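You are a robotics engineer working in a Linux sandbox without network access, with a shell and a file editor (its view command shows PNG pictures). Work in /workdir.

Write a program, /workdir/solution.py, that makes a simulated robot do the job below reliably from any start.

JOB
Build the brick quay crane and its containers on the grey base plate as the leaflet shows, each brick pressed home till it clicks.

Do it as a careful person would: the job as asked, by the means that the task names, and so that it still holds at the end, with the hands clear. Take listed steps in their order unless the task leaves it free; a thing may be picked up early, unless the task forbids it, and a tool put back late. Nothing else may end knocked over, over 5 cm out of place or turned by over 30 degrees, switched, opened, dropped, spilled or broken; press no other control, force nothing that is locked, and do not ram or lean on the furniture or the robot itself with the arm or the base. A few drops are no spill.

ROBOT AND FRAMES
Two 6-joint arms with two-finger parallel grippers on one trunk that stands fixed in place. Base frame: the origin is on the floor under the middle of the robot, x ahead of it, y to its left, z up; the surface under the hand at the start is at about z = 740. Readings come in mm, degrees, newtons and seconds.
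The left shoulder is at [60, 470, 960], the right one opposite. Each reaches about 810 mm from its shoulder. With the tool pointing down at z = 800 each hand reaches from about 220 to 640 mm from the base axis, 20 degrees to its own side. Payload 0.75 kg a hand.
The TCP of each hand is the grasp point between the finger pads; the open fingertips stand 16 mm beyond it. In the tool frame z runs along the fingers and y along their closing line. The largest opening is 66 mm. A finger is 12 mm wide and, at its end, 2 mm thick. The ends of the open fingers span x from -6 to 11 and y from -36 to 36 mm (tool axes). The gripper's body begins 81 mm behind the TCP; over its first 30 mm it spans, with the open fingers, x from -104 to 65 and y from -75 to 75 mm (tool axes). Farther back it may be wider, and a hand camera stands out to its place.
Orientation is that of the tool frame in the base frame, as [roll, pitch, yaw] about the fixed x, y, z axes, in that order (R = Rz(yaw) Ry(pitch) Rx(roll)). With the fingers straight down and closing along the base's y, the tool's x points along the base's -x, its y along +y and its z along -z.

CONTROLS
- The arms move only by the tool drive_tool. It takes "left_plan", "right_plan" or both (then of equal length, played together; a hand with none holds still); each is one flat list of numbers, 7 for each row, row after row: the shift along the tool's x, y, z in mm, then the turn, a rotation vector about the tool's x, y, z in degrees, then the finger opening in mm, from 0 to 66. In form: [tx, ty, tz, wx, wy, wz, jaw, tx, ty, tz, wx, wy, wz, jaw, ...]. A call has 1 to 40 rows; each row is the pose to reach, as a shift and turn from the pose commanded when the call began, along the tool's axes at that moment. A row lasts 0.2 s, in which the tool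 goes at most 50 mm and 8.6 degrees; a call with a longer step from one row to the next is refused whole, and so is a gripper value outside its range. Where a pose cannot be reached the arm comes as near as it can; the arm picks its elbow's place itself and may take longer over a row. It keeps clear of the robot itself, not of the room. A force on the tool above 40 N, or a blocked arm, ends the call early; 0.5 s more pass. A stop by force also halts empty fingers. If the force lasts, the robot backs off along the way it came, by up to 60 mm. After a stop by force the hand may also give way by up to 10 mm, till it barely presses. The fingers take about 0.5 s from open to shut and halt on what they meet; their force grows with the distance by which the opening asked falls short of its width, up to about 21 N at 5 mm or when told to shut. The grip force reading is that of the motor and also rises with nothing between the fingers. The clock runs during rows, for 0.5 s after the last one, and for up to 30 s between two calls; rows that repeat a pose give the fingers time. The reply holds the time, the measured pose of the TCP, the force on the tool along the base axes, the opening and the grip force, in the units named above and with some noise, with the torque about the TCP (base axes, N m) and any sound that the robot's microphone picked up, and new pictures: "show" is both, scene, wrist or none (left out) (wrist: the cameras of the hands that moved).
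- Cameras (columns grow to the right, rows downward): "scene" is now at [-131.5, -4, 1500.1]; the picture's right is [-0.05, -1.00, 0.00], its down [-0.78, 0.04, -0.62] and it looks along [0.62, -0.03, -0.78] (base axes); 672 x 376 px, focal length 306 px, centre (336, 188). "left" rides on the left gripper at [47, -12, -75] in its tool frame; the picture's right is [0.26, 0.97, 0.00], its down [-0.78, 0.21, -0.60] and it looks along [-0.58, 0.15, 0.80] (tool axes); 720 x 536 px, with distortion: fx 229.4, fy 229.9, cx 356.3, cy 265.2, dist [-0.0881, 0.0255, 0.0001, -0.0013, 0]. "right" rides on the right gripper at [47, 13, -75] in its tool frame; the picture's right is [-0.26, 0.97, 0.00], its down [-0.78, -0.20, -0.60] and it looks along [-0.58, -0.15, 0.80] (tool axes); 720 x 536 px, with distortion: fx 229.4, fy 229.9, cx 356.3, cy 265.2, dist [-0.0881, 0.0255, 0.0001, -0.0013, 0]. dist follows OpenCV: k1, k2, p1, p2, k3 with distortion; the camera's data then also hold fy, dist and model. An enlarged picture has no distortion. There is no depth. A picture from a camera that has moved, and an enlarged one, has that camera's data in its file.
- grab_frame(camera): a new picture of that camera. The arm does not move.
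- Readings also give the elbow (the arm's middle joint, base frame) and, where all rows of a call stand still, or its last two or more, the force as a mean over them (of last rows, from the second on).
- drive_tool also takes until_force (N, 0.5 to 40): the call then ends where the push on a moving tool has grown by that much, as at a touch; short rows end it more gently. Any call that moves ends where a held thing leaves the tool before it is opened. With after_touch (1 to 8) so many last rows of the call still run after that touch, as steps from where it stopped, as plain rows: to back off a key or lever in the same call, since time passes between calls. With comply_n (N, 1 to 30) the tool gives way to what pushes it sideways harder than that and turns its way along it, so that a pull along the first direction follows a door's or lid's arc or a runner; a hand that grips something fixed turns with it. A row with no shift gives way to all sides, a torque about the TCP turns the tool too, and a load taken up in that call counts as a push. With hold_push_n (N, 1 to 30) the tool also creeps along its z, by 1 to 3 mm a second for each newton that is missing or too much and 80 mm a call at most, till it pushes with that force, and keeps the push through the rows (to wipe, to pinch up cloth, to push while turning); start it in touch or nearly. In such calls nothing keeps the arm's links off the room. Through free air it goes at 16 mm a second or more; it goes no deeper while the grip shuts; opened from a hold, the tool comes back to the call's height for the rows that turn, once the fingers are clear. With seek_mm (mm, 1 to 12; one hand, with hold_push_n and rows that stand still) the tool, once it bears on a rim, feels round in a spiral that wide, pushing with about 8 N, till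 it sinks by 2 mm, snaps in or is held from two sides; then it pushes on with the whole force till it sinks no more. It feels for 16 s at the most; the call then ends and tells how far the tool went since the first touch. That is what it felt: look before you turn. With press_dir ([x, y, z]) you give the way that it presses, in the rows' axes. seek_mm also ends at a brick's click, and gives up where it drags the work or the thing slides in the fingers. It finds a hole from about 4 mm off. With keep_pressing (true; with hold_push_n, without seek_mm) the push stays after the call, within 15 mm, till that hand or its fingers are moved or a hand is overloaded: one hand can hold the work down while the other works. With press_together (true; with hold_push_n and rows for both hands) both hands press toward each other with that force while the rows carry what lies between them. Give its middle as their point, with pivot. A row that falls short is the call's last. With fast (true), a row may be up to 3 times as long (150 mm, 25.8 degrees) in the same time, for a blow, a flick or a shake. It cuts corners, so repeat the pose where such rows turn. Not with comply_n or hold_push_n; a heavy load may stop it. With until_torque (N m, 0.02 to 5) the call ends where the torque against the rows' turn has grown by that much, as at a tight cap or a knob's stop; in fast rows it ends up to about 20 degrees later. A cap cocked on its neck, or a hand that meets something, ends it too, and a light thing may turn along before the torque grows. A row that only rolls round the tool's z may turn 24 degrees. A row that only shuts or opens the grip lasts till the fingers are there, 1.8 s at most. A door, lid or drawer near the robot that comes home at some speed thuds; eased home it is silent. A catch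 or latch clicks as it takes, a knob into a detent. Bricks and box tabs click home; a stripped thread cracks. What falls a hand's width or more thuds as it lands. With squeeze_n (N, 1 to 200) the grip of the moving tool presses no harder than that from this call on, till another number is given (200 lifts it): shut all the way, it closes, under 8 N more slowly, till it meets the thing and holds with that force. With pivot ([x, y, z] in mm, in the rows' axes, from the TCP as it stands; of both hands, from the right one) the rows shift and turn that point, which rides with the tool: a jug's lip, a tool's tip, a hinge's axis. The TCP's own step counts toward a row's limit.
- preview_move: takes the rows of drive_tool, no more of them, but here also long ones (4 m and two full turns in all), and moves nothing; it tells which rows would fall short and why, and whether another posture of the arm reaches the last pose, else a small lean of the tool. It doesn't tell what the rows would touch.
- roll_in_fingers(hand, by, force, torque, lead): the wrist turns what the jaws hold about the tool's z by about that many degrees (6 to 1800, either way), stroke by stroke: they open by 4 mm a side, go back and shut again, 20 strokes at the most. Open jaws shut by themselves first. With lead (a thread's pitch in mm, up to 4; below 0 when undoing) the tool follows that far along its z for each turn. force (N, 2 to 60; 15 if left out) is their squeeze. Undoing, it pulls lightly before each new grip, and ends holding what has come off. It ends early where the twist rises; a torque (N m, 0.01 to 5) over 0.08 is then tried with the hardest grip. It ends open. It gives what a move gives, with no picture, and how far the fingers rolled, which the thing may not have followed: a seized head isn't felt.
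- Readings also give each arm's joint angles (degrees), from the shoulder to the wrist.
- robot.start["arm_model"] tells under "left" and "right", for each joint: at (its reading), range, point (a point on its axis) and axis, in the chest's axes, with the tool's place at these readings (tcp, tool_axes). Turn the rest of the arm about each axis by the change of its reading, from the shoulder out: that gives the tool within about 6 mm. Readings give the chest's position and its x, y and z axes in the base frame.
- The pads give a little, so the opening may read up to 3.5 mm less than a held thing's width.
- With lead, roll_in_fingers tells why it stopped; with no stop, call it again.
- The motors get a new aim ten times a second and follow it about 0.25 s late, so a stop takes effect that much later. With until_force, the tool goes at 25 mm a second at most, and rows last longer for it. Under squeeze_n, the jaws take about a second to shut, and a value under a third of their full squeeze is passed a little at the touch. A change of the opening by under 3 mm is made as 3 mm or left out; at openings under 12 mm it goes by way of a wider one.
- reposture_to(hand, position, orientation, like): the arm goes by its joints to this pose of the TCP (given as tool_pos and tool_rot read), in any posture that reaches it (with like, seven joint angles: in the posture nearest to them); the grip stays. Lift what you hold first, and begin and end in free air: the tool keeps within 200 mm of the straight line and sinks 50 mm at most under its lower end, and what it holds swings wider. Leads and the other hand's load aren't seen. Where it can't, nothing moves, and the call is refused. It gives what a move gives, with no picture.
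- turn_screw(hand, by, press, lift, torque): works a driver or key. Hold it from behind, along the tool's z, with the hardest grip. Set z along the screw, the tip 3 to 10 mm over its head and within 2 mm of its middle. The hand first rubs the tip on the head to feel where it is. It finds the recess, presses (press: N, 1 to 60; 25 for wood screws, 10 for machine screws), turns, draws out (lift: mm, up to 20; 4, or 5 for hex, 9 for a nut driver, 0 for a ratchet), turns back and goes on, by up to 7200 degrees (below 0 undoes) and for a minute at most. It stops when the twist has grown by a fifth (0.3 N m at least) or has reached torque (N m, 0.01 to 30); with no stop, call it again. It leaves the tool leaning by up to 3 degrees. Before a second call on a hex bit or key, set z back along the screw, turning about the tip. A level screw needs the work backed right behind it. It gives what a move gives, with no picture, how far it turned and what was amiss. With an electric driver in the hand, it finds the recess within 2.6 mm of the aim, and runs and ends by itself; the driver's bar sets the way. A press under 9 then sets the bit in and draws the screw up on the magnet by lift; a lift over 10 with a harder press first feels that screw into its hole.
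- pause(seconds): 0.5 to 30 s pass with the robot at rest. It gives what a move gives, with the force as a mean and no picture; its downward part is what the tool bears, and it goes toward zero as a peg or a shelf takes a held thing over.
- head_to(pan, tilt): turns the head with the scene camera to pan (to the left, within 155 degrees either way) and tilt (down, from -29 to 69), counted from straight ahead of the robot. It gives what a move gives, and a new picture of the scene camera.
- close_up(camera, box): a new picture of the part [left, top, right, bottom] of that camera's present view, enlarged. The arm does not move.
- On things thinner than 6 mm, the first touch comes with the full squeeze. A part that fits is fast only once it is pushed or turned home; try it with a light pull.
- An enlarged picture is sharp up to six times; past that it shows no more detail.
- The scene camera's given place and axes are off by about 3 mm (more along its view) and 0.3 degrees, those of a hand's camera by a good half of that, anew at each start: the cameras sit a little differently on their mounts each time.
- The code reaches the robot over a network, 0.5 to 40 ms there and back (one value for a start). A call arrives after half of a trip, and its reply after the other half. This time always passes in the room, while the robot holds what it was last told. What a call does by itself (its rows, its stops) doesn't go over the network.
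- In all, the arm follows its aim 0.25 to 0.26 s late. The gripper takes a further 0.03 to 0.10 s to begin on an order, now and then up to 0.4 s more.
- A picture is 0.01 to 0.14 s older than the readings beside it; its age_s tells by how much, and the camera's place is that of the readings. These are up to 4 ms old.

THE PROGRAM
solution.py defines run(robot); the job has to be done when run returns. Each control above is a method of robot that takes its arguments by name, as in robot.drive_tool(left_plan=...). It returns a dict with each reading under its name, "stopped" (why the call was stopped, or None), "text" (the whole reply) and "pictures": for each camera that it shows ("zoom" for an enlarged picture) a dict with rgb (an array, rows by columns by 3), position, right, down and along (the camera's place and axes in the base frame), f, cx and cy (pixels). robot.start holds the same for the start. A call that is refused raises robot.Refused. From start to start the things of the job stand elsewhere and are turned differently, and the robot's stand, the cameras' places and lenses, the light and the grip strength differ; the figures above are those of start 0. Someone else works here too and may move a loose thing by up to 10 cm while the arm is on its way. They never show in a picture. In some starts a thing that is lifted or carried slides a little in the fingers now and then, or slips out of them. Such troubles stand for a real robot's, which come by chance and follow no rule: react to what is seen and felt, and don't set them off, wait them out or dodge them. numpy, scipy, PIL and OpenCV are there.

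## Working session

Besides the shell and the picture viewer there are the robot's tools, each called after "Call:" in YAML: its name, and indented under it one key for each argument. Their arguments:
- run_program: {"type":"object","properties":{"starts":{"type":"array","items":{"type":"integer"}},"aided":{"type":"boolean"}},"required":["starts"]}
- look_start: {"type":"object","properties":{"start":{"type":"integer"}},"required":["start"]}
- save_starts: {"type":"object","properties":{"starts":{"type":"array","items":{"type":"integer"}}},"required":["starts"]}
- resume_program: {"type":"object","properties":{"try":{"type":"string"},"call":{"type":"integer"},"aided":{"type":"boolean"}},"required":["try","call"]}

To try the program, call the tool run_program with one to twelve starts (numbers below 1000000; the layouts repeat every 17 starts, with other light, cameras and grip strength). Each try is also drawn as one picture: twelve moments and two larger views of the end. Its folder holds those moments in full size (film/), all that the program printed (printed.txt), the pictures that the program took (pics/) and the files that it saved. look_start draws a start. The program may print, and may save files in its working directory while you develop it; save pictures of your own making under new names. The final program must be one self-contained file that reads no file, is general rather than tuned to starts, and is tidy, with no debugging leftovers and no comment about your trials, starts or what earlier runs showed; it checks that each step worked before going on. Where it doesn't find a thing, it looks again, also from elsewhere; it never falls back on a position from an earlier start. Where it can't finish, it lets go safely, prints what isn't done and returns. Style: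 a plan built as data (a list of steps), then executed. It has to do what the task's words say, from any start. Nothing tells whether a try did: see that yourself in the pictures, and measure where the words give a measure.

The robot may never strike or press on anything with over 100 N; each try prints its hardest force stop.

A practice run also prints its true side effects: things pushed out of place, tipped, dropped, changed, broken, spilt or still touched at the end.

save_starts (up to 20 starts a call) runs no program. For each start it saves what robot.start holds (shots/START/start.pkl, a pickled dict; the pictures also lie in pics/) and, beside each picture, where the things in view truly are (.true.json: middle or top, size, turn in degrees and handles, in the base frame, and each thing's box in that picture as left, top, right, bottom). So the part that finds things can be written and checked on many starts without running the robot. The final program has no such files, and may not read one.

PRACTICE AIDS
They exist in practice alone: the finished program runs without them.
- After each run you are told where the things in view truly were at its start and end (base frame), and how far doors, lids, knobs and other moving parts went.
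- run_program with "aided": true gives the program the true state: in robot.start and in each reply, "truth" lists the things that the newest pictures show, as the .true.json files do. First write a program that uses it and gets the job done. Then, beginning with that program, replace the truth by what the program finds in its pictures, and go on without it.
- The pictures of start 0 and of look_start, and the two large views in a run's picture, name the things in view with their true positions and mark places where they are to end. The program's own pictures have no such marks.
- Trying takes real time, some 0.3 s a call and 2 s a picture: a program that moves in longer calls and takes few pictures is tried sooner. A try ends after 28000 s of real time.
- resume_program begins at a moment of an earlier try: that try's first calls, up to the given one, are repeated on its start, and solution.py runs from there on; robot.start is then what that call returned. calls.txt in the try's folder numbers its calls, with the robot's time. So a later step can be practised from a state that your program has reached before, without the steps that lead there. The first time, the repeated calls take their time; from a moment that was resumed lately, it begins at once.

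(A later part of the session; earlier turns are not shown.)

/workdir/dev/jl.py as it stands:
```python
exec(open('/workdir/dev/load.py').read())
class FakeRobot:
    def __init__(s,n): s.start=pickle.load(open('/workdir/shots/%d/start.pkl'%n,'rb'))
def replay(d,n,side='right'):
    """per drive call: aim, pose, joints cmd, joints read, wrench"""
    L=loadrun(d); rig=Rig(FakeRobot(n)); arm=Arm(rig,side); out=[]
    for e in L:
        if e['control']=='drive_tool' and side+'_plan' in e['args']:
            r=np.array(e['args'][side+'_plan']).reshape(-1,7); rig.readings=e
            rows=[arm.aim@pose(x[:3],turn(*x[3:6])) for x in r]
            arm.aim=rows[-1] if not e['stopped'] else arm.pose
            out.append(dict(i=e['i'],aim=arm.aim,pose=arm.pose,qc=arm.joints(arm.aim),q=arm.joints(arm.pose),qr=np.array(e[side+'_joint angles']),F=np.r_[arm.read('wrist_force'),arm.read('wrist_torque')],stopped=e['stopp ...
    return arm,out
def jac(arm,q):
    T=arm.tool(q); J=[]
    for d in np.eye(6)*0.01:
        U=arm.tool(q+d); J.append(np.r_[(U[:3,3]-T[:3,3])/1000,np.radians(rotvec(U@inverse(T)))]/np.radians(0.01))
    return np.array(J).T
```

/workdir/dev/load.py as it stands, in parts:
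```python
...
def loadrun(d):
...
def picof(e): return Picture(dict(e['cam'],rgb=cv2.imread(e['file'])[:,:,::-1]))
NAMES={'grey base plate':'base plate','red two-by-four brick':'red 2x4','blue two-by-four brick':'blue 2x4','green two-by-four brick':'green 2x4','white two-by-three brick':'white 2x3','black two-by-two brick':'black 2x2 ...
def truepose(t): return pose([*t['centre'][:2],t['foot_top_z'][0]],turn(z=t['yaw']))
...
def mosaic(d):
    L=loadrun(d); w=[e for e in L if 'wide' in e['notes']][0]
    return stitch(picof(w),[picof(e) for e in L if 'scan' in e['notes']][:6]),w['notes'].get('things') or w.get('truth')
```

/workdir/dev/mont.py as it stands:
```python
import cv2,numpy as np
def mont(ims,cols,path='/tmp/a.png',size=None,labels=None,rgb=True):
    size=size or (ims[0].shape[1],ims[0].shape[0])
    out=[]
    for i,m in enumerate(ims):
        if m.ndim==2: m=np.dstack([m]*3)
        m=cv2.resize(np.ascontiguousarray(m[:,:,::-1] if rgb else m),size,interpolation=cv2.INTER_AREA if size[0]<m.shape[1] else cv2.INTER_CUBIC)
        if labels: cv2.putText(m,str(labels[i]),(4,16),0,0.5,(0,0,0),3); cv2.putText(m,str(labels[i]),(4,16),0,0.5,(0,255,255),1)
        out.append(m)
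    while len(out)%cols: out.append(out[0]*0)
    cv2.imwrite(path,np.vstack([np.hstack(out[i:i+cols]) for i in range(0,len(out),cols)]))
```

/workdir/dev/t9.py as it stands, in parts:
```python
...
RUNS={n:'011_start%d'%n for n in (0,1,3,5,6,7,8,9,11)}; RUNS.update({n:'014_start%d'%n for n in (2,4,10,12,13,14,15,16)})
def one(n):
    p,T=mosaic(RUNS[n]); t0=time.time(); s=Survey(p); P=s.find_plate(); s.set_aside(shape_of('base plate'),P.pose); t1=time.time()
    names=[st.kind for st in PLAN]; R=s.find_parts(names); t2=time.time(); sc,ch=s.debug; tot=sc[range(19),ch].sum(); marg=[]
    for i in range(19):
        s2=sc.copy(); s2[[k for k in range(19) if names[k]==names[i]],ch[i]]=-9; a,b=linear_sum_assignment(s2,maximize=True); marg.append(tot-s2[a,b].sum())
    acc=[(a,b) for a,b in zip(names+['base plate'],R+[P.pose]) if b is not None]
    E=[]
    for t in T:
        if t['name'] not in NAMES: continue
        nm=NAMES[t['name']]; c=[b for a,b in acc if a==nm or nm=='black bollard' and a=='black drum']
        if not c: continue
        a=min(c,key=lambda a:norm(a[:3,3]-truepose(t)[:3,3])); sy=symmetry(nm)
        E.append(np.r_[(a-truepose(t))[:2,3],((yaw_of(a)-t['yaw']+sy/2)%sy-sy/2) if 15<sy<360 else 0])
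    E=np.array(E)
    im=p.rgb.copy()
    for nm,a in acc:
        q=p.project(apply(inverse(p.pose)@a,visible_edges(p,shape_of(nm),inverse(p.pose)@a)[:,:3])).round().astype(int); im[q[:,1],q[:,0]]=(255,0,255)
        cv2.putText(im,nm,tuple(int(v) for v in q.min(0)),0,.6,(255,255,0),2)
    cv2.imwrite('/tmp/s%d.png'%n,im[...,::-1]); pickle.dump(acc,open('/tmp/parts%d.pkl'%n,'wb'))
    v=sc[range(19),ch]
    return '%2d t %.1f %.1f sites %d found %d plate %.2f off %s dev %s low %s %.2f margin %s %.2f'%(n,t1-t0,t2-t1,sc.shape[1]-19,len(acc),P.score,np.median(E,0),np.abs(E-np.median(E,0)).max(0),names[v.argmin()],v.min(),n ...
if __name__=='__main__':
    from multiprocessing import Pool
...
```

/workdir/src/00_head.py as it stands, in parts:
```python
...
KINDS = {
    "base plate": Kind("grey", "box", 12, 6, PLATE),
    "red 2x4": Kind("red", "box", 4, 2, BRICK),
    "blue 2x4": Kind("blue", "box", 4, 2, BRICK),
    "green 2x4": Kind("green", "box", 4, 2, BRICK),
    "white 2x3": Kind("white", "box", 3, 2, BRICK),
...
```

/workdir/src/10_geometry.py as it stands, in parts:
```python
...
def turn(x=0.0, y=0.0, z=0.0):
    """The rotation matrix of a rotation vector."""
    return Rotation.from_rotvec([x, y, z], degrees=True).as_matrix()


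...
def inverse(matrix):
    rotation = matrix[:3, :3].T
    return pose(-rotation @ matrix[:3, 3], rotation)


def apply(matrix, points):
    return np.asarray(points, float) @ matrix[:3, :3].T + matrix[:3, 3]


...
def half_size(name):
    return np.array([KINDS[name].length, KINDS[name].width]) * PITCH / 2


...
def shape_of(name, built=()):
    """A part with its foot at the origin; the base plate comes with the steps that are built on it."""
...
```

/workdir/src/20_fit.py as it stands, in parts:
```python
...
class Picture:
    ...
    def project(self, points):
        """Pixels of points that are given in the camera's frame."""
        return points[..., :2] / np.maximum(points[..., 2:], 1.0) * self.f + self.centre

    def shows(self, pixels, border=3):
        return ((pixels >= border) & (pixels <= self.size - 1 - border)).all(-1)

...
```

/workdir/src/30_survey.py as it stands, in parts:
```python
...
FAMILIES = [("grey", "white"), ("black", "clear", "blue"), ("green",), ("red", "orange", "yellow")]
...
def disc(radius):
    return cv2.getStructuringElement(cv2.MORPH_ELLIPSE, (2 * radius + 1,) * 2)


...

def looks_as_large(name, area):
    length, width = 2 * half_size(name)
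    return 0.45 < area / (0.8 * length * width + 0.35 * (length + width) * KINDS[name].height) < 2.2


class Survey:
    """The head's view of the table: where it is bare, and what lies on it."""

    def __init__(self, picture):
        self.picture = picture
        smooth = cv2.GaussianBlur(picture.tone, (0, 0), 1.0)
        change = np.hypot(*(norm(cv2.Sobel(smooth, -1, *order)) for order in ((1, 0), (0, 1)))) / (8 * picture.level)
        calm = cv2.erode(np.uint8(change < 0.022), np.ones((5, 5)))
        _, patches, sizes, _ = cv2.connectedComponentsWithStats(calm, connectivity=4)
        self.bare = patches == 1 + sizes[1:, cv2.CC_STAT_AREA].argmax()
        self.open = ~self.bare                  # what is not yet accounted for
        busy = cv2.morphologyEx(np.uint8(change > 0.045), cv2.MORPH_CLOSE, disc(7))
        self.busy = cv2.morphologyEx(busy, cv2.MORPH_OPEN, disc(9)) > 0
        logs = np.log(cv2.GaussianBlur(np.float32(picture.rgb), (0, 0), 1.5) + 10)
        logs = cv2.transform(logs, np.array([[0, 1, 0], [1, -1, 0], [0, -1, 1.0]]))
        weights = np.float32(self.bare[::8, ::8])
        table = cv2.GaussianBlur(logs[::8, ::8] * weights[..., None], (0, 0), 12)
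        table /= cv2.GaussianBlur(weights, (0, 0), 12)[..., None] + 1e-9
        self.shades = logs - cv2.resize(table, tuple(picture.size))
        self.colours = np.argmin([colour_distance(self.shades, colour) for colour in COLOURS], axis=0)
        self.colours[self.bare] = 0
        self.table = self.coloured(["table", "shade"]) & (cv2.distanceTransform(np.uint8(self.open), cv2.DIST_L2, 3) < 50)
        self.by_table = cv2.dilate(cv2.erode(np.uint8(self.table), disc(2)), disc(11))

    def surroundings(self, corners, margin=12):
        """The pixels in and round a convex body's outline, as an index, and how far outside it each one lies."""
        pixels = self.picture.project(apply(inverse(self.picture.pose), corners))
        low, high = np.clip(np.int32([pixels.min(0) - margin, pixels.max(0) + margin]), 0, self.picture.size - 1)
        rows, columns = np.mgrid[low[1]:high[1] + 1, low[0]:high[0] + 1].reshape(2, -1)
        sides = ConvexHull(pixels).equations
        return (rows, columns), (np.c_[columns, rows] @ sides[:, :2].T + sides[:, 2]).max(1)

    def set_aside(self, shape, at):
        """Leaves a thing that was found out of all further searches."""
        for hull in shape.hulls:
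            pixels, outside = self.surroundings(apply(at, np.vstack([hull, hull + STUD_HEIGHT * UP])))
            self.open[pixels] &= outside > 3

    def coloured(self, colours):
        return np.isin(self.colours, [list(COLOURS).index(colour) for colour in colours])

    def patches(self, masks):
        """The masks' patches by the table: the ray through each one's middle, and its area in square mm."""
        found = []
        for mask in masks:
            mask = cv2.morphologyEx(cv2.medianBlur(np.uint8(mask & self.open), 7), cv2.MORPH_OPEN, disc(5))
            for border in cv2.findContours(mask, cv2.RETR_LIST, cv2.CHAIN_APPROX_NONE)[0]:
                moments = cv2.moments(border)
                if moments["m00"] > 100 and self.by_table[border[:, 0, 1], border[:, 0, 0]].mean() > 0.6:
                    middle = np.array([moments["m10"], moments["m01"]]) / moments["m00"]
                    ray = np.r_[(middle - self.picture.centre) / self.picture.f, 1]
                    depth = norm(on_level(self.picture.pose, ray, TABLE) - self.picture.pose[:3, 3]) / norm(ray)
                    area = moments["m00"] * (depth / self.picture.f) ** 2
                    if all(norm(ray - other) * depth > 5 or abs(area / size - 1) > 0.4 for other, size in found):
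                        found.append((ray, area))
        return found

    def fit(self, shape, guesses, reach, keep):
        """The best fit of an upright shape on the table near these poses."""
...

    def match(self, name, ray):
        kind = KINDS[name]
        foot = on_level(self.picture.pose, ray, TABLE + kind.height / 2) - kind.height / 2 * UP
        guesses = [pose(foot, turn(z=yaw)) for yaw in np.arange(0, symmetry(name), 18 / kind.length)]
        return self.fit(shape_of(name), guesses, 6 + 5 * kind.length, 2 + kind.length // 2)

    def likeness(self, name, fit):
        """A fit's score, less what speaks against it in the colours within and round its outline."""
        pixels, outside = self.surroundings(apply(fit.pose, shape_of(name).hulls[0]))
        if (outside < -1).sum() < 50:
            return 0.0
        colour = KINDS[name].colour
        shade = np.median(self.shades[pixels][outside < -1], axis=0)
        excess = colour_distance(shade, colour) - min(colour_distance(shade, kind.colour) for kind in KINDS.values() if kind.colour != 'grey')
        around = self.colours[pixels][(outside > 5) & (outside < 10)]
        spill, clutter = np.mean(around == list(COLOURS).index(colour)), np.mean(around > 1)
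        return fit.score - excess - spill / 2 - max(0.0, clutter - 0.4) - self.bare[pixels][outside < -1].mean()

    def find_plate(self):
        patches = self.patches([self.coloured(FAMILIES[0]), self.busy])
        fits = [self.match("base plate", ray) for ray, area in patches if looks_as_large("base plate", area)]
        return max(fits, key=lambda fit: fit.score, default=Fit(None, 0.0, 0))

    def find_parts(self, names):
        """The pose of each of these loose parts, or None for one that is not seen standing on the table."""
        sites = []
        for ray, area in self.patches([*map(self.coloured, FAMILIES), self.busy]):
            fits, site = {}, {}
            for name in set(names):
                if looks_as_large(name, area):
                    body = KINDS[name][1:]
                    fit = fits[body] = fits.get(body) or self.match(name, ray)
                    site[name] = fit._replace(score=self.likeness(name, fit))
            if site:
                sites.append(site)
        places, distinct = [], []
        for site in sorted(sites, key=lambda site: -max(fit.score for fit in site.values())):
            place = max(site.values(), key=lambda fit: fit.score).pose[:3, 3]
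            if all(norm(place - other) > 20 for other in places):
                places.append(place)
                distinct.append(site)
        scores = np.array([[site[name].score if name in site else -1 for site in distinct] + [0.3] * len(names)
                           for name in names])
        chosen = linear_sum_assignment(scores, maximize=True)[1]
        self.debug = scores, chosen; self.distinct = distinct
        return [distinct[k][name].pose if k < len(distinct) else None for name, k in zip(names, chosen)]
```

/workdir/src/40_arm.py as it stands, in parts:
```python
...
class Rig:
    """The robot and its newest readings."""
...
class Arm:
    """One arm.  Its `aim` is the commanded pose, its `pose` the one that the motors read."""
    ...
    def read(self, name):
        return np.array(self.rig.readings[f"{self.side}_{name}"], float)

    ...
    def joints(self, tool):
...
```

View /tmp/a.png

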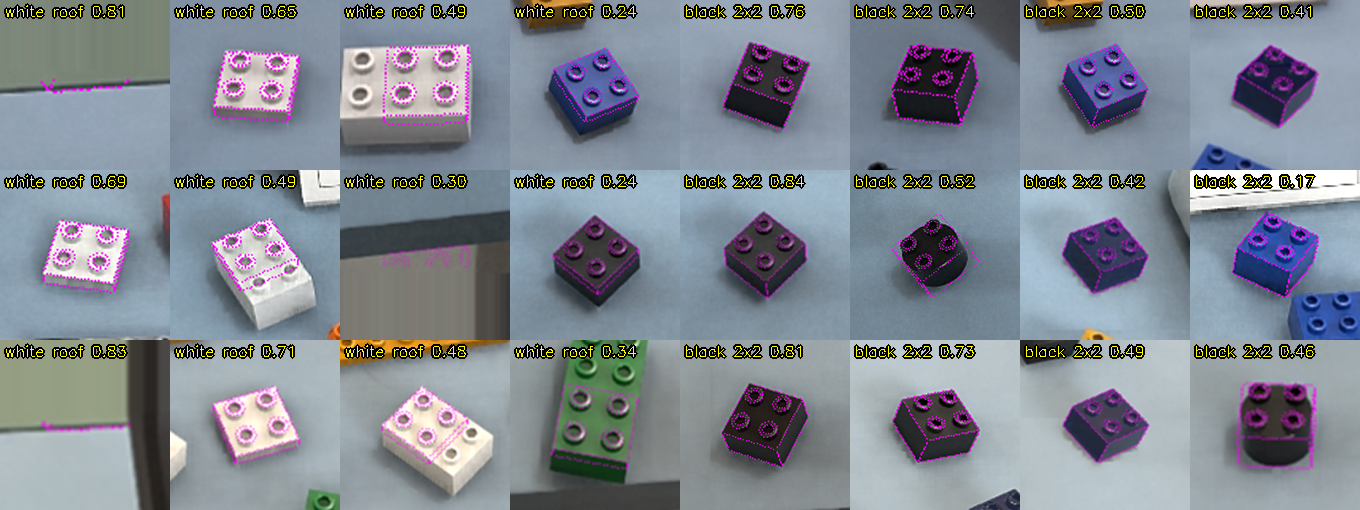

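```bash
cd /workdir && python3 - <<'E'
s=open('src/30_survey.py').read()
s=s.replace("if (outside < -1).sum() < 50:","if not outside.size or min(outside[pixels[0] == row].min() for row in pixels[0][[0, -1]]) < 0:")
s=s.replace("if not outside.size or min(outside[pixels[0] == row].min() for row in pixels[0][[0, -1]]) < 0:\n            return 0.0\n","if not self.picture.shows(self.pixels_of(corners)).all():\n            return 0.0\n        pixels, outside = self.surroundings(corners)\n")
s=s.replace("        pixels, outside = self.surroundings(apply(fit.pose, shape_of(name).hulls[0]))\n","        corners = apply(fit.pose, shape_of(name).hulls[0])\n")
s=s.replace('''    def surroundings(self''','''    def pixels_of(self, points):
        return self.picture.project(apply(inverse(self.picture.pose), points))

    def surroundings(self''').replace("pixels = self.picture.project(apply(inverse(self.picture.pose), corners))","pixels = self.pixels_of(corners)")
s=s.replace('''        busy = cv2.morphologyEx(np.uint8(change > 0.045), cv2.MORPH_CLOSE, disc(7))
        self.busy = cv2.morphologyEx(busy, cv2.MORPH_OPEN, disc(9)) > 0
''','').replace('''        self.by_table =''','''        self.solid = cv2.morphologyEx(np.uint8((change > 0.045) | ~self.table), cv2.MORPH_CLOSE, disc(4))
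        self.by_table =''')
s=s.replace("self.patches([self.coloured(FAMILIES[0]), self.busy])","self.patches([self.coloured(FAMILIES[0]), self.lumps(30)])").replace("[*map(self.coloured, FAMILIES), self.busy]","[*map(self.coloured, FAMILIES), self.lumps(9), self.lumps(17)]")
s=s.replace('''    def patches(self''','''    def lumps(self, radius):
        """Things of any colour, parted at necks that are narrower than a disc of this radius."""
        return cv2.morphologyEx(self.solid * self.open, cv2.MORPH_OPEN, disc(radius)) > 0

    def patches(self''')
open('src/30_survey.py','w').write(s)
E
OMP_NUM_THREADS=1 python3 dev/t9.py | sed 's/off.*dev/dev/'
```

```text
 0 t 3.5 12.8 sites 28 found 20 plate 0.74 dev [1.9  1.98 0.58] low black drum 0.65 margin black drum 0.35
 1 t 4.6 13.4 sites 25 found 20 plate 0.85 dev [0.66 1.   0.82] low blue slope 0.67 margin blue 2x2 0.34
 2 t 3.7 12.5 sites 25 found 20 plate 0.86 dev [1.09 0.66 0.73] low blue slope 0.65 margin blue 2x2 0.32
 3 t 3.5 13.8 sites 28 found 20 plate 0.85 dev [0.87 1.44 0.83] low blue slope 0.76 margin blue 2x2 0.43
 4 t 3.2 11.5 sites 27 found 20 plate 0.82 dev [2.54 2.31 0.69] low clear 2x2 0.67 margin clear 2x2 0.37
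 5 t 3.1 12.0 sites 24 found 20 plate 0.84 dev [2.88 1.23 0.62] low blue slope 0.61 margin blue 2x2 0.24
 6 t 5.3 12.5 sites 24 found 20 plate 0.76 dev [1.92 2.1  0.45] low black drum 0.59 margin black drum 0.29
 7 t 3.3 10.3 sites 24 found 20 plate 0.77 dev [4.   4.21 0.48] low blue slope 0.64 margin blue 2x2 0.20
 8 t 3.7 11.0 sites 25 found 20 plate 0.71 dev [3.8  2.02 0.48] low clear 2x2 0.62 margin clear 2x2 0.32
 9 t 5.5 14.1 sites 28 found 20 plate 0.79 dev [1.8  1.44 0.82] low clear 2x2 0.70 margin blue 2x2 0.33
10 t 5.1 12.2 sites 24 found 20 plate 0.64 dev [3.6  3.73 1.05] low clear 2x2 0.67 margin blue 2x2 0.30
11 t 5.7 14.4 sites 30 found 20 plate 0.79 dev [1.06 1.43 0.78] low clear 2x2 0.66 margin blue 2x2 0.31
12 t 3.6 11.5 sites 22 found 19 plate 0.86 dev [1.96 1.69 0.93] low blue 2x2 0.30 margin blue 2x2 0.00
13 t 4.0 13.2 sites 28 found 20 plate 0.74 dev [1.15 2.21 0.82] low clear 2x2 0.57 margin clear 2x2 0.27
14 t 5.1 13.1 sites 33 found 20 plate 0.71 dev [2.56 4.69 0.75] low clear 2x2 0.67 margin clear 2x2 0.37
15 t 4.2 13.6 sites 27 found 20 plate 0.81 dev [1.83 1.21 0.68] low black 2x2 0.64 margin black 2x2 0.34
16 t 4.9 13.3 sites 24 found 20 plate 0.81 dev [1.39 2.79 0.51] low blue slope 0.62 margin blue 2x2 0.29
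```

```bash
cd /workdir && python3 - <<'E'
s=open('src/30_survey.py').read()
s=s.replace('''def looks_as_large(name, area):
    length, width = 2 * half_size(name)
    return 0.45 < area / (0.8 * length * width + 0.35 * (length + width) * KINDS[name].height) < 2.2
''','''def looks_as_large(name, area, leeway):
    length, width = 2 * half_size(name)
    return 0.5 / leeway < area / (0.8 * length * width + 0.35 * (length + width) * KINDS[name].height) < 2 * leeway
''')
s=s.replace("def match(self, name, ray):","def match(self, name, ray, leeway):").replace("6 + 5 * kind.length, 2","(6 + 5 * kind.length) * leeway ** 0.5, 2")
s=s.replace("self.match(name, ray)","self.match(name, ray, leeway)").replace("looks_as_large(name, area):\n                    body","looks_as_large(name, area, leeway):\n                    body")
s=s.replace('self.match("base plate", ray) for ray, area in patches if looks_as_large("base plate", area)','self.match("base plate", ray, 1) for ray, area in patches if looks_as_large("base plate", area, 1)')
s=s.replace("def find_parts(self, names):","def find_parts(self, names, leeway=1):")
s=s.replace('''        self.debug = scores, chosen; self.distinct = distinct
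        return [distinct[k][name].pose if k < len(distinct) else None for name, k in zip(names, chosen)]
''','''        found = [Part(name, distinct[k][name].pose) for name, k in zip(names, chosen) if k < len(distinct)]
        for part in found:
            self.set_aside(shape_of(part.name), part.pose)
        missing = [name for name, k in zip(names, chosen) if k >= len(distinct)]
        return found + (self.find_parts(missing, 4) if missing and leeway == 1 else [])
''').replace('''"""The pose of each of these loose parts, or None for one that is not seen standing on the table."""''','''"""Those of the named parts that are seen standing on the table; a second, wider search follows the first."""''')
s=s.replace('''class Survey:''','''Part = namedtuple("Part", "name pose")


class Survey:''')
open('src/30_survey.py','w').write(s)
s=open('dev/t9.py').read()
i=s.index("; sc,ch=s.debug"); j=s.index("    E=[]")
s=s[:i]+"\n    acc=[tuple(r) for r in R]+[('base plate',P.pose)]\n"+s[j:]
i=s.index("    v=sc["); j=s.index("if __name__")
s=s[:i]+"    return '%2d t %.1f %.1f found %d dev %s last %s'%(n,t1-t0,t2-t1,len(acc),np.abs(E-np.median(E,0)).max(0),acc[-2][0])\n"+s[j:]
open('dev/t9.py','w').write(s)
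E
OMP_NUM_THREADS=1 python3 dev/t9.py
```

```text
 0 t 3.7 12.6 found 20 dev [1.9  1.98 0.58] last orange lamp
 1 t 4.6 11.3 found 20 dev [0.66 1.   0.82] last orange lamp
 2 t 3.7 10.6 found 20 dev [1.09 0.66 0.73] last orange lamp
 3 t 3.4 11.4 found 20 dev [0.87 1.44 0.83] last orange lamp
 4 t 3.6 10.9 found 20 dev [2.54 2.31 0.69] last orange lamp
 5 t 3.8 11.4 found 20 dev [2.88 1.23 0.62] last orange lamp
 6 t 4.6 11.9 found 20 dev [1.92 2.1  0.45] last orange lamp
 7 t 3.8 10.2 found 20 dev [4.   4.21 0.48] last orange lamp
 8 t 3.3 10.2 found 20 dev [3.8  2.02 0.48] last orange lamp
 9 t 5.5 12.3 found 20 dev [1.8  1.44 0.82] last orange lamp
10 t 4.3 11.2 found 20 dev [3.6  3.73 1.05] last orange lamp
11 t 5.3 12.9 found 20 dev [1.06 1.43 0.78] last orange lamp
12 t 3.2 11.3 found 19 dev [1.96 1.69 0.93] last orange lamp
13 t 3.8 12.5 found 20 dev [1.15 2.21 0.82] last orange lamp
14 t 5.7 11.4 found 20 dev [2.56 4.69 0.75] last orange lamp
15 t 3.6 10.9 found 20 dev [1.83 1.21 0.68] last black bollard
16 t 4.3 11.6 found 20 dev [1.39 2.79 0.51] last orange lamp
```

```bash
cd /workdir && cat > /tmp/v.py <<'E'
exec(open('/workdir/dev/t9.py').read().split("def one")[0])
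ims=[]
pal=np.array([(120,150,170),(70,90,100),(128,128,128),(255,255,255),(0,0,0),(0,0,100),(0,0,255),(0,200,0),(255,0,0),(255,128,0),(255,255,0)],np.uint8)
for n,nm in ((12,'blue 2x2'),(15,'black bollard')):
    p,T=mosaic(RUNS[n]); s=Survey(p)
    t=[t for t in T if NAMES.get(t['name'])==nm][0]; c=s.pixels_of(truepose(t)[:3,3]+[0,0,10])
    f=s.match(nm,np.r_[(c-p.centre)/p.f,1],1); pix,o=s.surroundings(apply(f.pose,shape_of(nm).hulls[0])); print(f.score,s.likeness(nm,f),np.median(s.shades[pix][o<-1],0),s.bare[pix][o<-1].mean())
    for m in (p.rgb,pal[s.colours],s.bare*np.uint8(255),s.solid*255,s.by_table*255): ims.append(cv2.getRectSubPix(m,(160,160),tuple(map(float,c))))
mont(ims,5,size=(200,200))
E
python3 /tmp/v.py
```

```text
0.7780936464851148 0.7646249637191541 [-0.47 -0.04  0.29] 0.0
0.8268997649970736 0.8268997649970736 [-1.16  0.11 -0.07] 0.0
```

View /tmp/a.png

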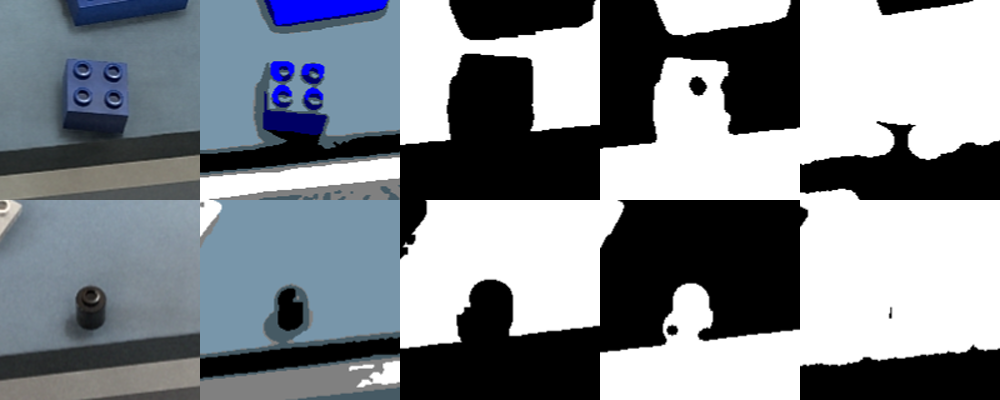

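```bash
cd /workdir && python3 - <<'E'
s=open('src/30_survey.py').read()
s=s.replace('''        self.open = ~self.bare                  # what is not yet accounted for
''','''        top = cv2.fillConvexPoly(np.uint8(self.bare), cv2.convexHull(cv2.findNonZero(np.uint8(self.bare))), 1)
        self.open = (top > 0) & ~self.bare      # what lies on the table and is not yet accounted for
''').replace("cv2.distanceTransform(np.uint8(self.open)","cv2.distanceTransform(np.uint8(~self.bare)").replace("cv2.MORPH_CLOSE, disc(4))","cv2.MORPH_CLOSE, disc(7))")
open('src/30_survey.py','w').write(s)
E
OMP_NUM_THREADS=1 python3 dev/t9.py | awk '{print $1,$3,$4,$6,$(NF-1),$NF}' | tr '\n' ';'; cat > /tmp/v.py <<'E'
exec(open('/workdir/dev/load.py').read())
L=loadrun('009_start2'); P=[e for e in L if 'file' in e]; print([(e['i'],list(e['notes'].items())[:2] if 'name' in e['notes'] else '',e['args'].get('box')) for e in P][10:14])
L=loadrun('010_start14'); P=[e for e in L if 'file' in e]
sel=[P[i] for i in (0,1,2,8,-8,-1)]
mont([picof(e).rgb for e in sel],3,size=(600,450),labels=[e['notes'].get('tag',e['notes'].get('what')) for e in sel])
E
python3 /tmp/v.py | cut -c1-600
```

```text
0 4.2 11.7 20 orange lamp;1 4.8 11.3 20 orange lamp;2 4.6 12.9 20 black 2x2;3 4.6 11.6 20 orange lamp;4 4.0 10.6 20 orange lamp;5 3.8 11.7 20 orange lamp;6 4.7 10.2 20 orange lamp;7 5.7 10.6 20 orange lamp;8 3.7 10.7 20 orange lamp;9 3.4 11.9 20 orange lamp;10 4.6 9.9 20 orange lamp;11 3.3 14.6 20 orange lamp;12 3.4 13.7 20 orange lamp;13 4.4 10.0 20 orange lamp;14 5.6 11.2 20 orange lamp;15 3.4 10.0 20 orange lamp;16 4.5 9.5 20 orange lamp;[(17, '', [120, 0, 600, 357]), (19, '', [120, 0, 600, 357]), (21, '', [120, 0, 600, 357]), (24, '', [120, 0, 600, 357])]
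```

View /tmp/a.png

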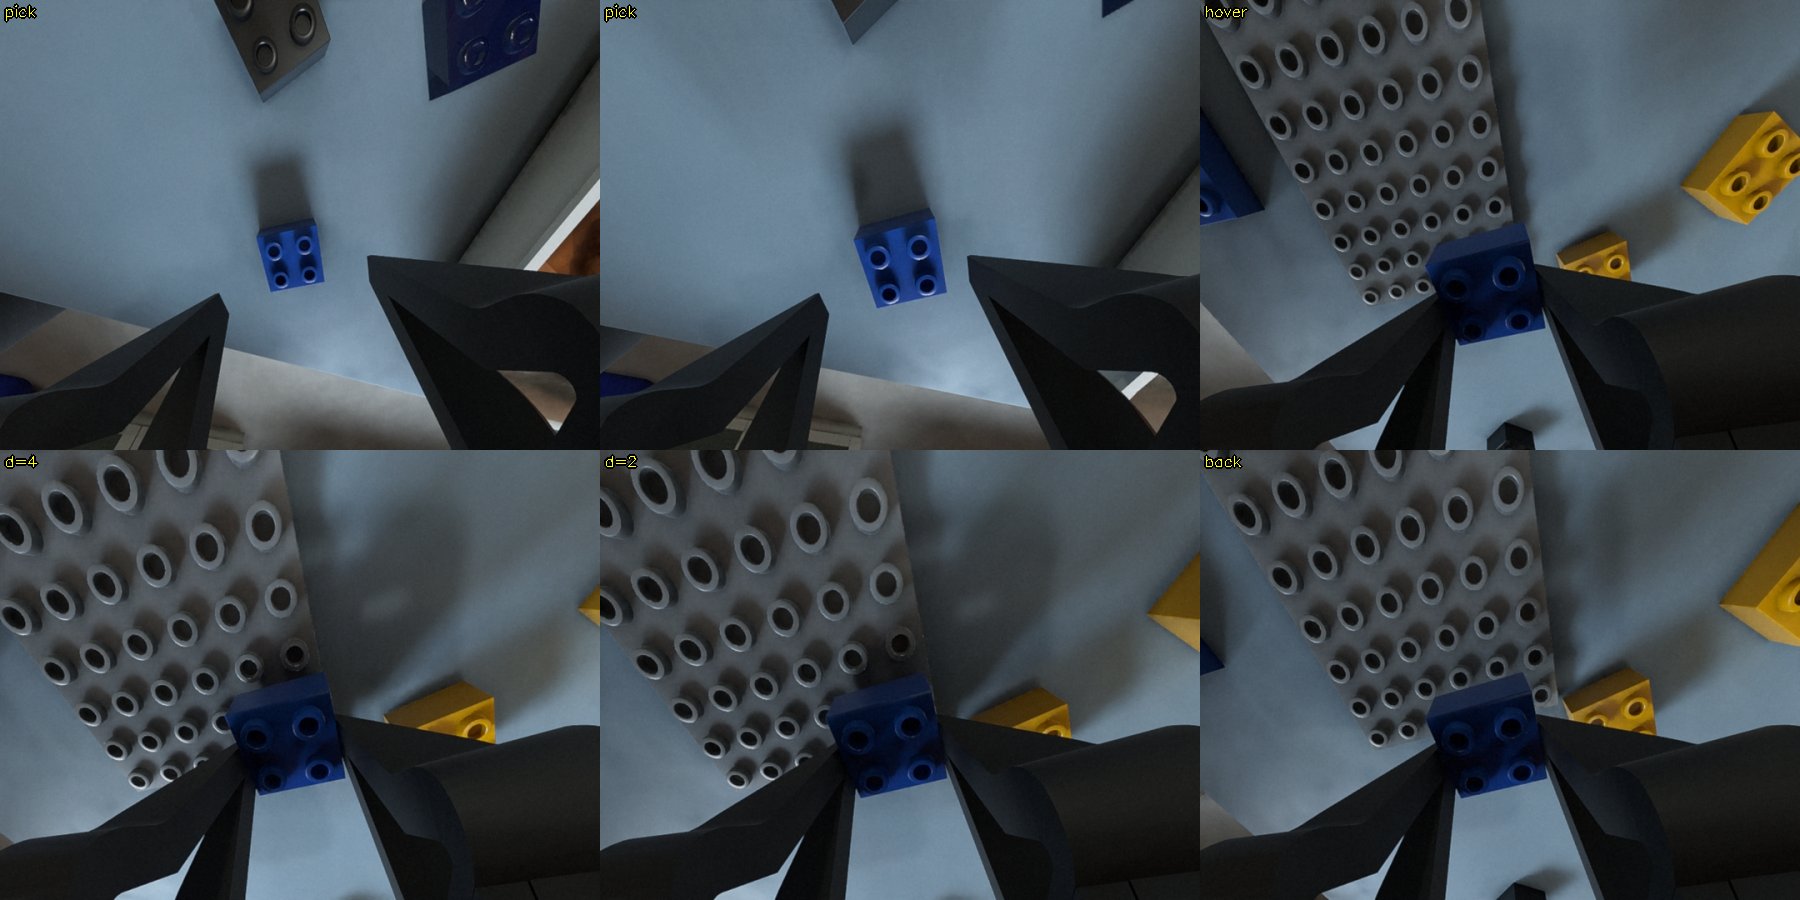

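```bash
cd /workdir; cat > /tmp/v.py <<'E'
exec(open('/workdir/dev/jl.py').read())
for n in (2,4,10,12,15):
    L=loadrun('014_start%d'%n); rig=Rig(FakeRobot(n)); arm=Arm(rig,'right'); X=[];Y=[];G=[]
    for e in L:
        if 'cmd' in e['notes']:
            rig.readings=e; q=arm.joints(arm.pose); X.append(q-e['notes']['cmd']); Y.append(jac(arm,q).T@np.r_[arm.read('wrist_force'),arm.read('wrist_torque')]); G.append(e['notes']['reach'])
    X,Y,G=map(np.array,(X,Y,G)); k=[];r=[];o=[]
    for j in range(6):
        A=np.c_[X[:,j],G==400,G==550]; c=np.linalg.lstsq(A,Y[:,j],rcond=None)[0]; k.append(c[0]); r.append((Y[:,j]-A@c).std()); o.append(-c[1:]/c[0])
    print(n,'kp',np.array(k),'res',np.array(r),'zero at',np.array(o).T[:,1:5].ravel())
print(arm.ranges.T)
E
python3 /tmp/v.py; grep -n "d=\|desc" runs/010_start0/printed.txt | sed -n 1,60p | cut -c1-175 | tr -s ' ' | tail -32
```

```text
2 kp [ 0.4   5.28 -0.66  0.19  2.43 -0.01] res [0.25 0.94 1.93 0.09 0.97 0.03] zero at [ 0.95 -0.11  0.24  0.23  1.28 -1.01 -0.15  0.39]
4 kp [-1.03 -0.18 -3.47  0.17  2.41  0.08] res [0.26 0.81 1.72 0.11 0.82 0.04] zero at [2.69 0.16 0.02 0.21 2.46 0.15 0.   0.32]
10 kp [ 0.56  2.63  0.7   0.18  3.09 -0.05] res [0.26 0.88 1.81 0.1  0.88 0.03] zero at [ 0.91  1.3   0.03  0.3   1.31  1.54 -0.05  0.32]
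12 kp [ 0.44  6.16 -0.04  0.32  3.29 -0.09] res [0.25 0.92 1.88 0.11 0.87 0.03] zero at [  0.93 -21.21  -0.01   0.28   1.3  -12.2    0.09   0.2 ]
15 kp [ 0.55  1.93 -2.38  0.26  3.13 -0.06] res [0.25 0.78 1.61 0.09 0.76 0.03] zero at [ 0.77  0.25 -0.03  0.16  1.06  0.48  0.01  0.1 ]
[[-175.   -92.8   -9.2 -175.  -105.  -175. ]
 [ 175.    81.2  166.8  175.   126.   175. ]]
29:d=4 rel [ 1.57 0.38 4.38 0.23 0.13 -0.03] held [ 0.98 0.81 19.66 -0.22 0.38 0.16] P [413.68 -77.88 744.79] F [1. 1.7 5.3] 0.62 0.65
30:d=6 rel [ 1.44 0.4 3.98 0.15 0.17 -0.05] held [ 0.98 0.87 19.78 -0.13 0.46 0.18] P [413.73 -77.88 744.74] F [-0.6 0.1 7.3] 0.63 0.66
31:d=9 rel [1.34 0.55 3.99 0.39 0.3 0.03] held [ 0.71 0.73 20.17 -0.2 0.45 0.11] P [414.19 -77.52 744.42] F [-3.2 -3.2 12.7] 0.63 0.65
32:d=13 rel [ 1.3 0.52 3.54 0.41 1.69 -0.09] held [ 0.56 0.72 19.82 -0.22 -0.86 0.2 ] P [414.64 -77.11 744.36] F [-7.6 -7.4 20.3] 0.65 0.66
33:d=19 rel [1.25 0.54 3.59 0.49 1.67 0.04] held [ 0.25 0.5 18.23 0.06 -0.41 0.01] P [416.04 -76.04 744.28] F [-8.1 -7.4 25.2] 0.64 0.66
34:d=27 rel [-1.94 2.48 5.17 2.21 -1.22 0.41] held [ 0.15 0.51 17.67 0.16 0.01 0.1 ] P [417. -75.53 746.48] F [-12.5 -13.5 35.5] 0.62 0.10
43:desc rel [ 5.57 -1.77 9.3 -1.71 1.19 0.23] held [ 0.13 0.72 18.04 -0.11 0.11 -0.09] P [418.73 -74.7 743.88] F [-0.1 -0.2 2.5] 0.57 0.16
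46:desc rel [ 1.73 1.96 7.09 -1.5 2.63 1.03] held [ 0.13 0.74 17.84 -0.12 0.16 -0.17] P [418.93 -74.06 742.38] F [-2.3 -1.3 3.7] 0.58 0.23
49:desc rel [-0.23 1.09 7.86 -3.57 0.79 -1.09] held [ 0.39 0.87 17.8 -0.35 0.3 -0.11] P [418.75 -73.06 744.82] F [0.5 1.4 4.1] 0.62 0.64
52:desc rel [ 0.2 0.55 7.52 -0.19 0.29 -0.28] held [ 0.51 0.7 17.51 -0.26 0.21 -0.1 ] P [418.39 -72.99 744.68] F [1.4 0.6 5. ] 0.64 0.65
54:d=2 rel [ 0.62 1.05 4.43 -0.29 0.2 -0.34] held [ 0.64 0.53 17.55 -0.18 0.27 -0.03] P [418.52 -73.06 744.67] F [1. 1.4 3.7] 0.63 0.65
56:d=4 rel [ 0.05 1.2 3.61 -0.3 0.38 -0.4 ] held [ 0.31 0.91 17.74 -0.12 0.11 0.04] P [418.32 -73.45 744.82] F [0.6 0.3 6.3] 0.62 0.65
58:d=6 rel [ 0.01 1.24 3.67 -0.26 0.35 -0.31] held [ 0.44 0.84 17.81 -0.16 0.22 0.05] P [418.37 -73.37 744.72] F [-2.4 -1.7 9.9] 0.62 0.65
60:d=9 rel [-0.07 1.3 3.65 -0.15 0.45 -0.15] held [ 0.24 0.63 17.76 -0.13 0.27 0.05] P [418.86 -73.34 744.6 ] F [-4.9 -4.3 15.8] 0.62 0.65
62:d=13 rel [-0.11 1.31 3.62 -0.03 0.78 -0.12] held [ 0.17 0.7 17.53 -0.06 0.13 -0.01] P [419.58 -72.53 744.58] F [-8. -7.4 21.8] 0.64 0.65
64:d=19 rel [-1.65 2.22 5.3 0.22 2.26 -0. ] held [ 0.47 0.78 17.39 0.09 0.19 -0.01] P [420.78 -71.9 741.42] F [-8.6 -8. 28.8] 0.63 0.13
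73:desc rel [-0.22 -0.82 8.43 -0.39 0.12 0.32] held [ 0.05 0.77 17.37 0.38 0.76 -0.09] P [422. -70.08 744.6 ] F [0.3 0.5 3.7] 0.65 0.66
76:desc rel [ 0.49 1.48 8.21 0.17 0.01 -0.04] held [ 0.26 0.62 17.18 0.41 0.59 -0.03] P [422.14 -70. 744.76] F [-0.2 0.7 3.8] 0.66 0.64
79:desc rel [-0.04 -0.64 6.96 0. 0.01 0.13] held [ 0.07 0.62 17.23 0.39 0.72 -0.1 ] P [422.09 -70.34 744.74] F [1.1 1.6 3.6] 0.64 0.64
82:desc rel [ 1.52 -1.25 7.54 -0.35 -0.19 -0.05] held [ 0.28 0.5 17.61 0.32 0.75 -0.06] P [422.2 -69.96 744.6 ] F [-3. -2.7 3.8] 0.65 0.65
84:d=2 rel [ 1.68 -1.41 4.78 -0.43 -0.12 -0. ] held [ 0.19 0.7 17.44 0.44 0.65 -0.08] P [422.06 -70.13 744.7 ] F [-3.8 -4. 4.3] 0.65 0.64
86:d=4 rel [ 1.43 -1.21 4.2 -0.46 -0.13 -0.04] held [ 0.26 0.63 17.24 0.44 0.73 -0.04] P [422.13 -70.19 744.74] F [-3.5 -3.8 5.4] 0.65 0.64
88:d=6 rel [ 1.01 -0.92 4.12 -0.29 0.07 -0.03] held [ 0.38 0.53 17.16 0.36 0.65 -0.04] P [422.29 -70.03 744.77] F [-6.8 -6.8 9.1] 0.63 0.64
90:d=9 rel [ 0.69 -0.57 4.11 0. 0.09 0.13] held [ 0.42 0.44 17.54 0.3 0.8 -0.13] P [422.63 -69.74 744.53] F [-7.5 -6.2 12.7] 0.64 0.63
92:d=13 rel [-1.19 0.55 3.83 2.11 1.32 -0.02] held [ 0.34 0.72 17.12 0.2 0.19 0.14] P [423.44 -69.14 743.32] F [-8.1 -8.3 19.5] 0.63 0.11
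94:d=19 rel [-1.1 0.11 4.33 4.28 0.09 -0.06] held [-0.04 0.6 15.81 0.29 0.42 -0.08] P [424.06 -67.87 743.53] F [-8.6 -8.2 23.2] 0.63 0.13
96:d=27 rel [-3.14 1.94 1.3 3.19 7.67 3.33] held [ 0.07 -0.2 14.94 -1.52 -6.82 -2.9 ] P [425.66 -67.44 741.51] F [-7. -7. 22.3] 0.21 0.17
98:d=35 rel [-8.7 4.26 0.85 2.27 13.49 0.55] held [ -0.66 0.3 15.48 -0.5 -13.06 -0.98] P [424.75 -67.85 742.52] F [-11.9 -11.8 34.4] 0.24 0.08
107:desc rel [-1.31 -2.19 13.95 -1.85 3.34 -1.05] held [ 0.13 0.5 14.18 -0.17 -13.18 -1.54] P [427.27 -68.69 742.95] F [-8.8 -7.7 13.5] 0.26 0.09
110:desc rel [-3.95 0.93 11.6 1.37 1.53 0.25] held [ 0.2 0.32 14.17 -0.25 -13.83 -1.7 ] P [426.73 -69.2 742.83] F [-8.6 -7. 19.8] 0.25 0.08
113:desc rel [-3.53 0.09 14.34 -0.89 -1.19 -0.57] held [ 1.36 0.59 13.65 0.4 -15.35 -1.29] P [427.27 -69.1 746.13] F [-11.7 -10.6 25.9] 0.25 0.08
116:desc rel [-6.83 0.87 15.26 0.42 0.49 0.01] held [ 2.11 0.9 12.98 1.08 -16.74 -1.07] P [428.37 -69.21 747. ] F [-13.5 -10.8 33.3] 0.27 0.08
```

```bash
cd /workdir && cat > /tmp/v.py <<'E'
exec(open('/workdir/dev/jl.py').read())
for n,R in ((15,400),(2,550),(13,550)):
    L=loadrun('014_start%d'%n); rig=Rig(FakeRobot(n)); arm=Arm(rig,'right'); X=[];Y=[];W=[]
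    for e in L:
        if 'cmd' in e['notes'] and e['notes']['reach']==R:
            rig.readings=e; q=arm.joints(arm.pose); X.append(np.r_[q-e['notes']['cmd'],1]); w=np.r_[arm.read('wrist_force'),arm.read('wrist_torque')]; Ra=turn(z=-q[0]); W.append(np.r_[Ra@w[:3],Ra@w[3:]])
    X,W=map(np.array,(X,W)); c=np.linalg.lstsq(X,W,rcond=None)[0]; print(n,len(X),'q',q,'sd',W.std(0),'res',(W-X@c).std(0)); print(c.T[[0,1,2,4]])
E
python3 /tmp/v.py
```

```text
15 56 q [ 35.1   31.16  93.63  -0.22  54.61 -54.97] sd [3.15 0.53 0.81 0.06 0.21 0.03] res [2.02 0.43 0.67 0.05 0.16 0.03]
[[-53.69   1.34   9.29  -3.27  -4.56  -1.64  -1.58]
 [  3.66  -1.81  -1.14   0.45  -0.17  -1.83   2.31]
 [ -2.08  -7.43   6.49  -0.92   1.75  -0.59   4.1 ]
 [ -1.41  -0.05   3.12  -0.22   0.62  -0.26  -0.83]]
2 47 q [ 55.49  57.17  46.97  -0.22  75.47 -34.65] sd [7.92 0.44 1.16 0.08 0.24 0.02] res [6.06 0.42 1.02 0.07 0.24 0.02]
[[-50.71 -55.04 -14.78  -2.4  -20.57  -0.83  85.67]
 [  0.96   1.88  -0.26   0.09  -0.16  -0.86  -2.17]
 [ -4.22  -5.22  -2.57   0.16  -1.04   1.07   7.22]
 [ -0.79  -1.25  -0.16  -0.04   0.08  -0.15   1.81]]
13 45 q [ 55.39  57.14  46.74   0.13  75.6  -34.84] sd [7.87 0.49 1.09 0.07 0.24 0.02] res [4.82 0.47 0.92 0.06 0.22 0.02]
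[[100.83 -25.76 -22.92  -8.44 -26.02  -0.58  50.96]
 [  5.78  -0.88   0.85  -0.57   0.13   1.26   0.55]
 [ 11.72  -7.86  -4.76  -0.3   -2.47   2.35  11.66]
 [  4.54  -0.91  -0.44  -0.2   -0.22   0.31   1.54]]
```

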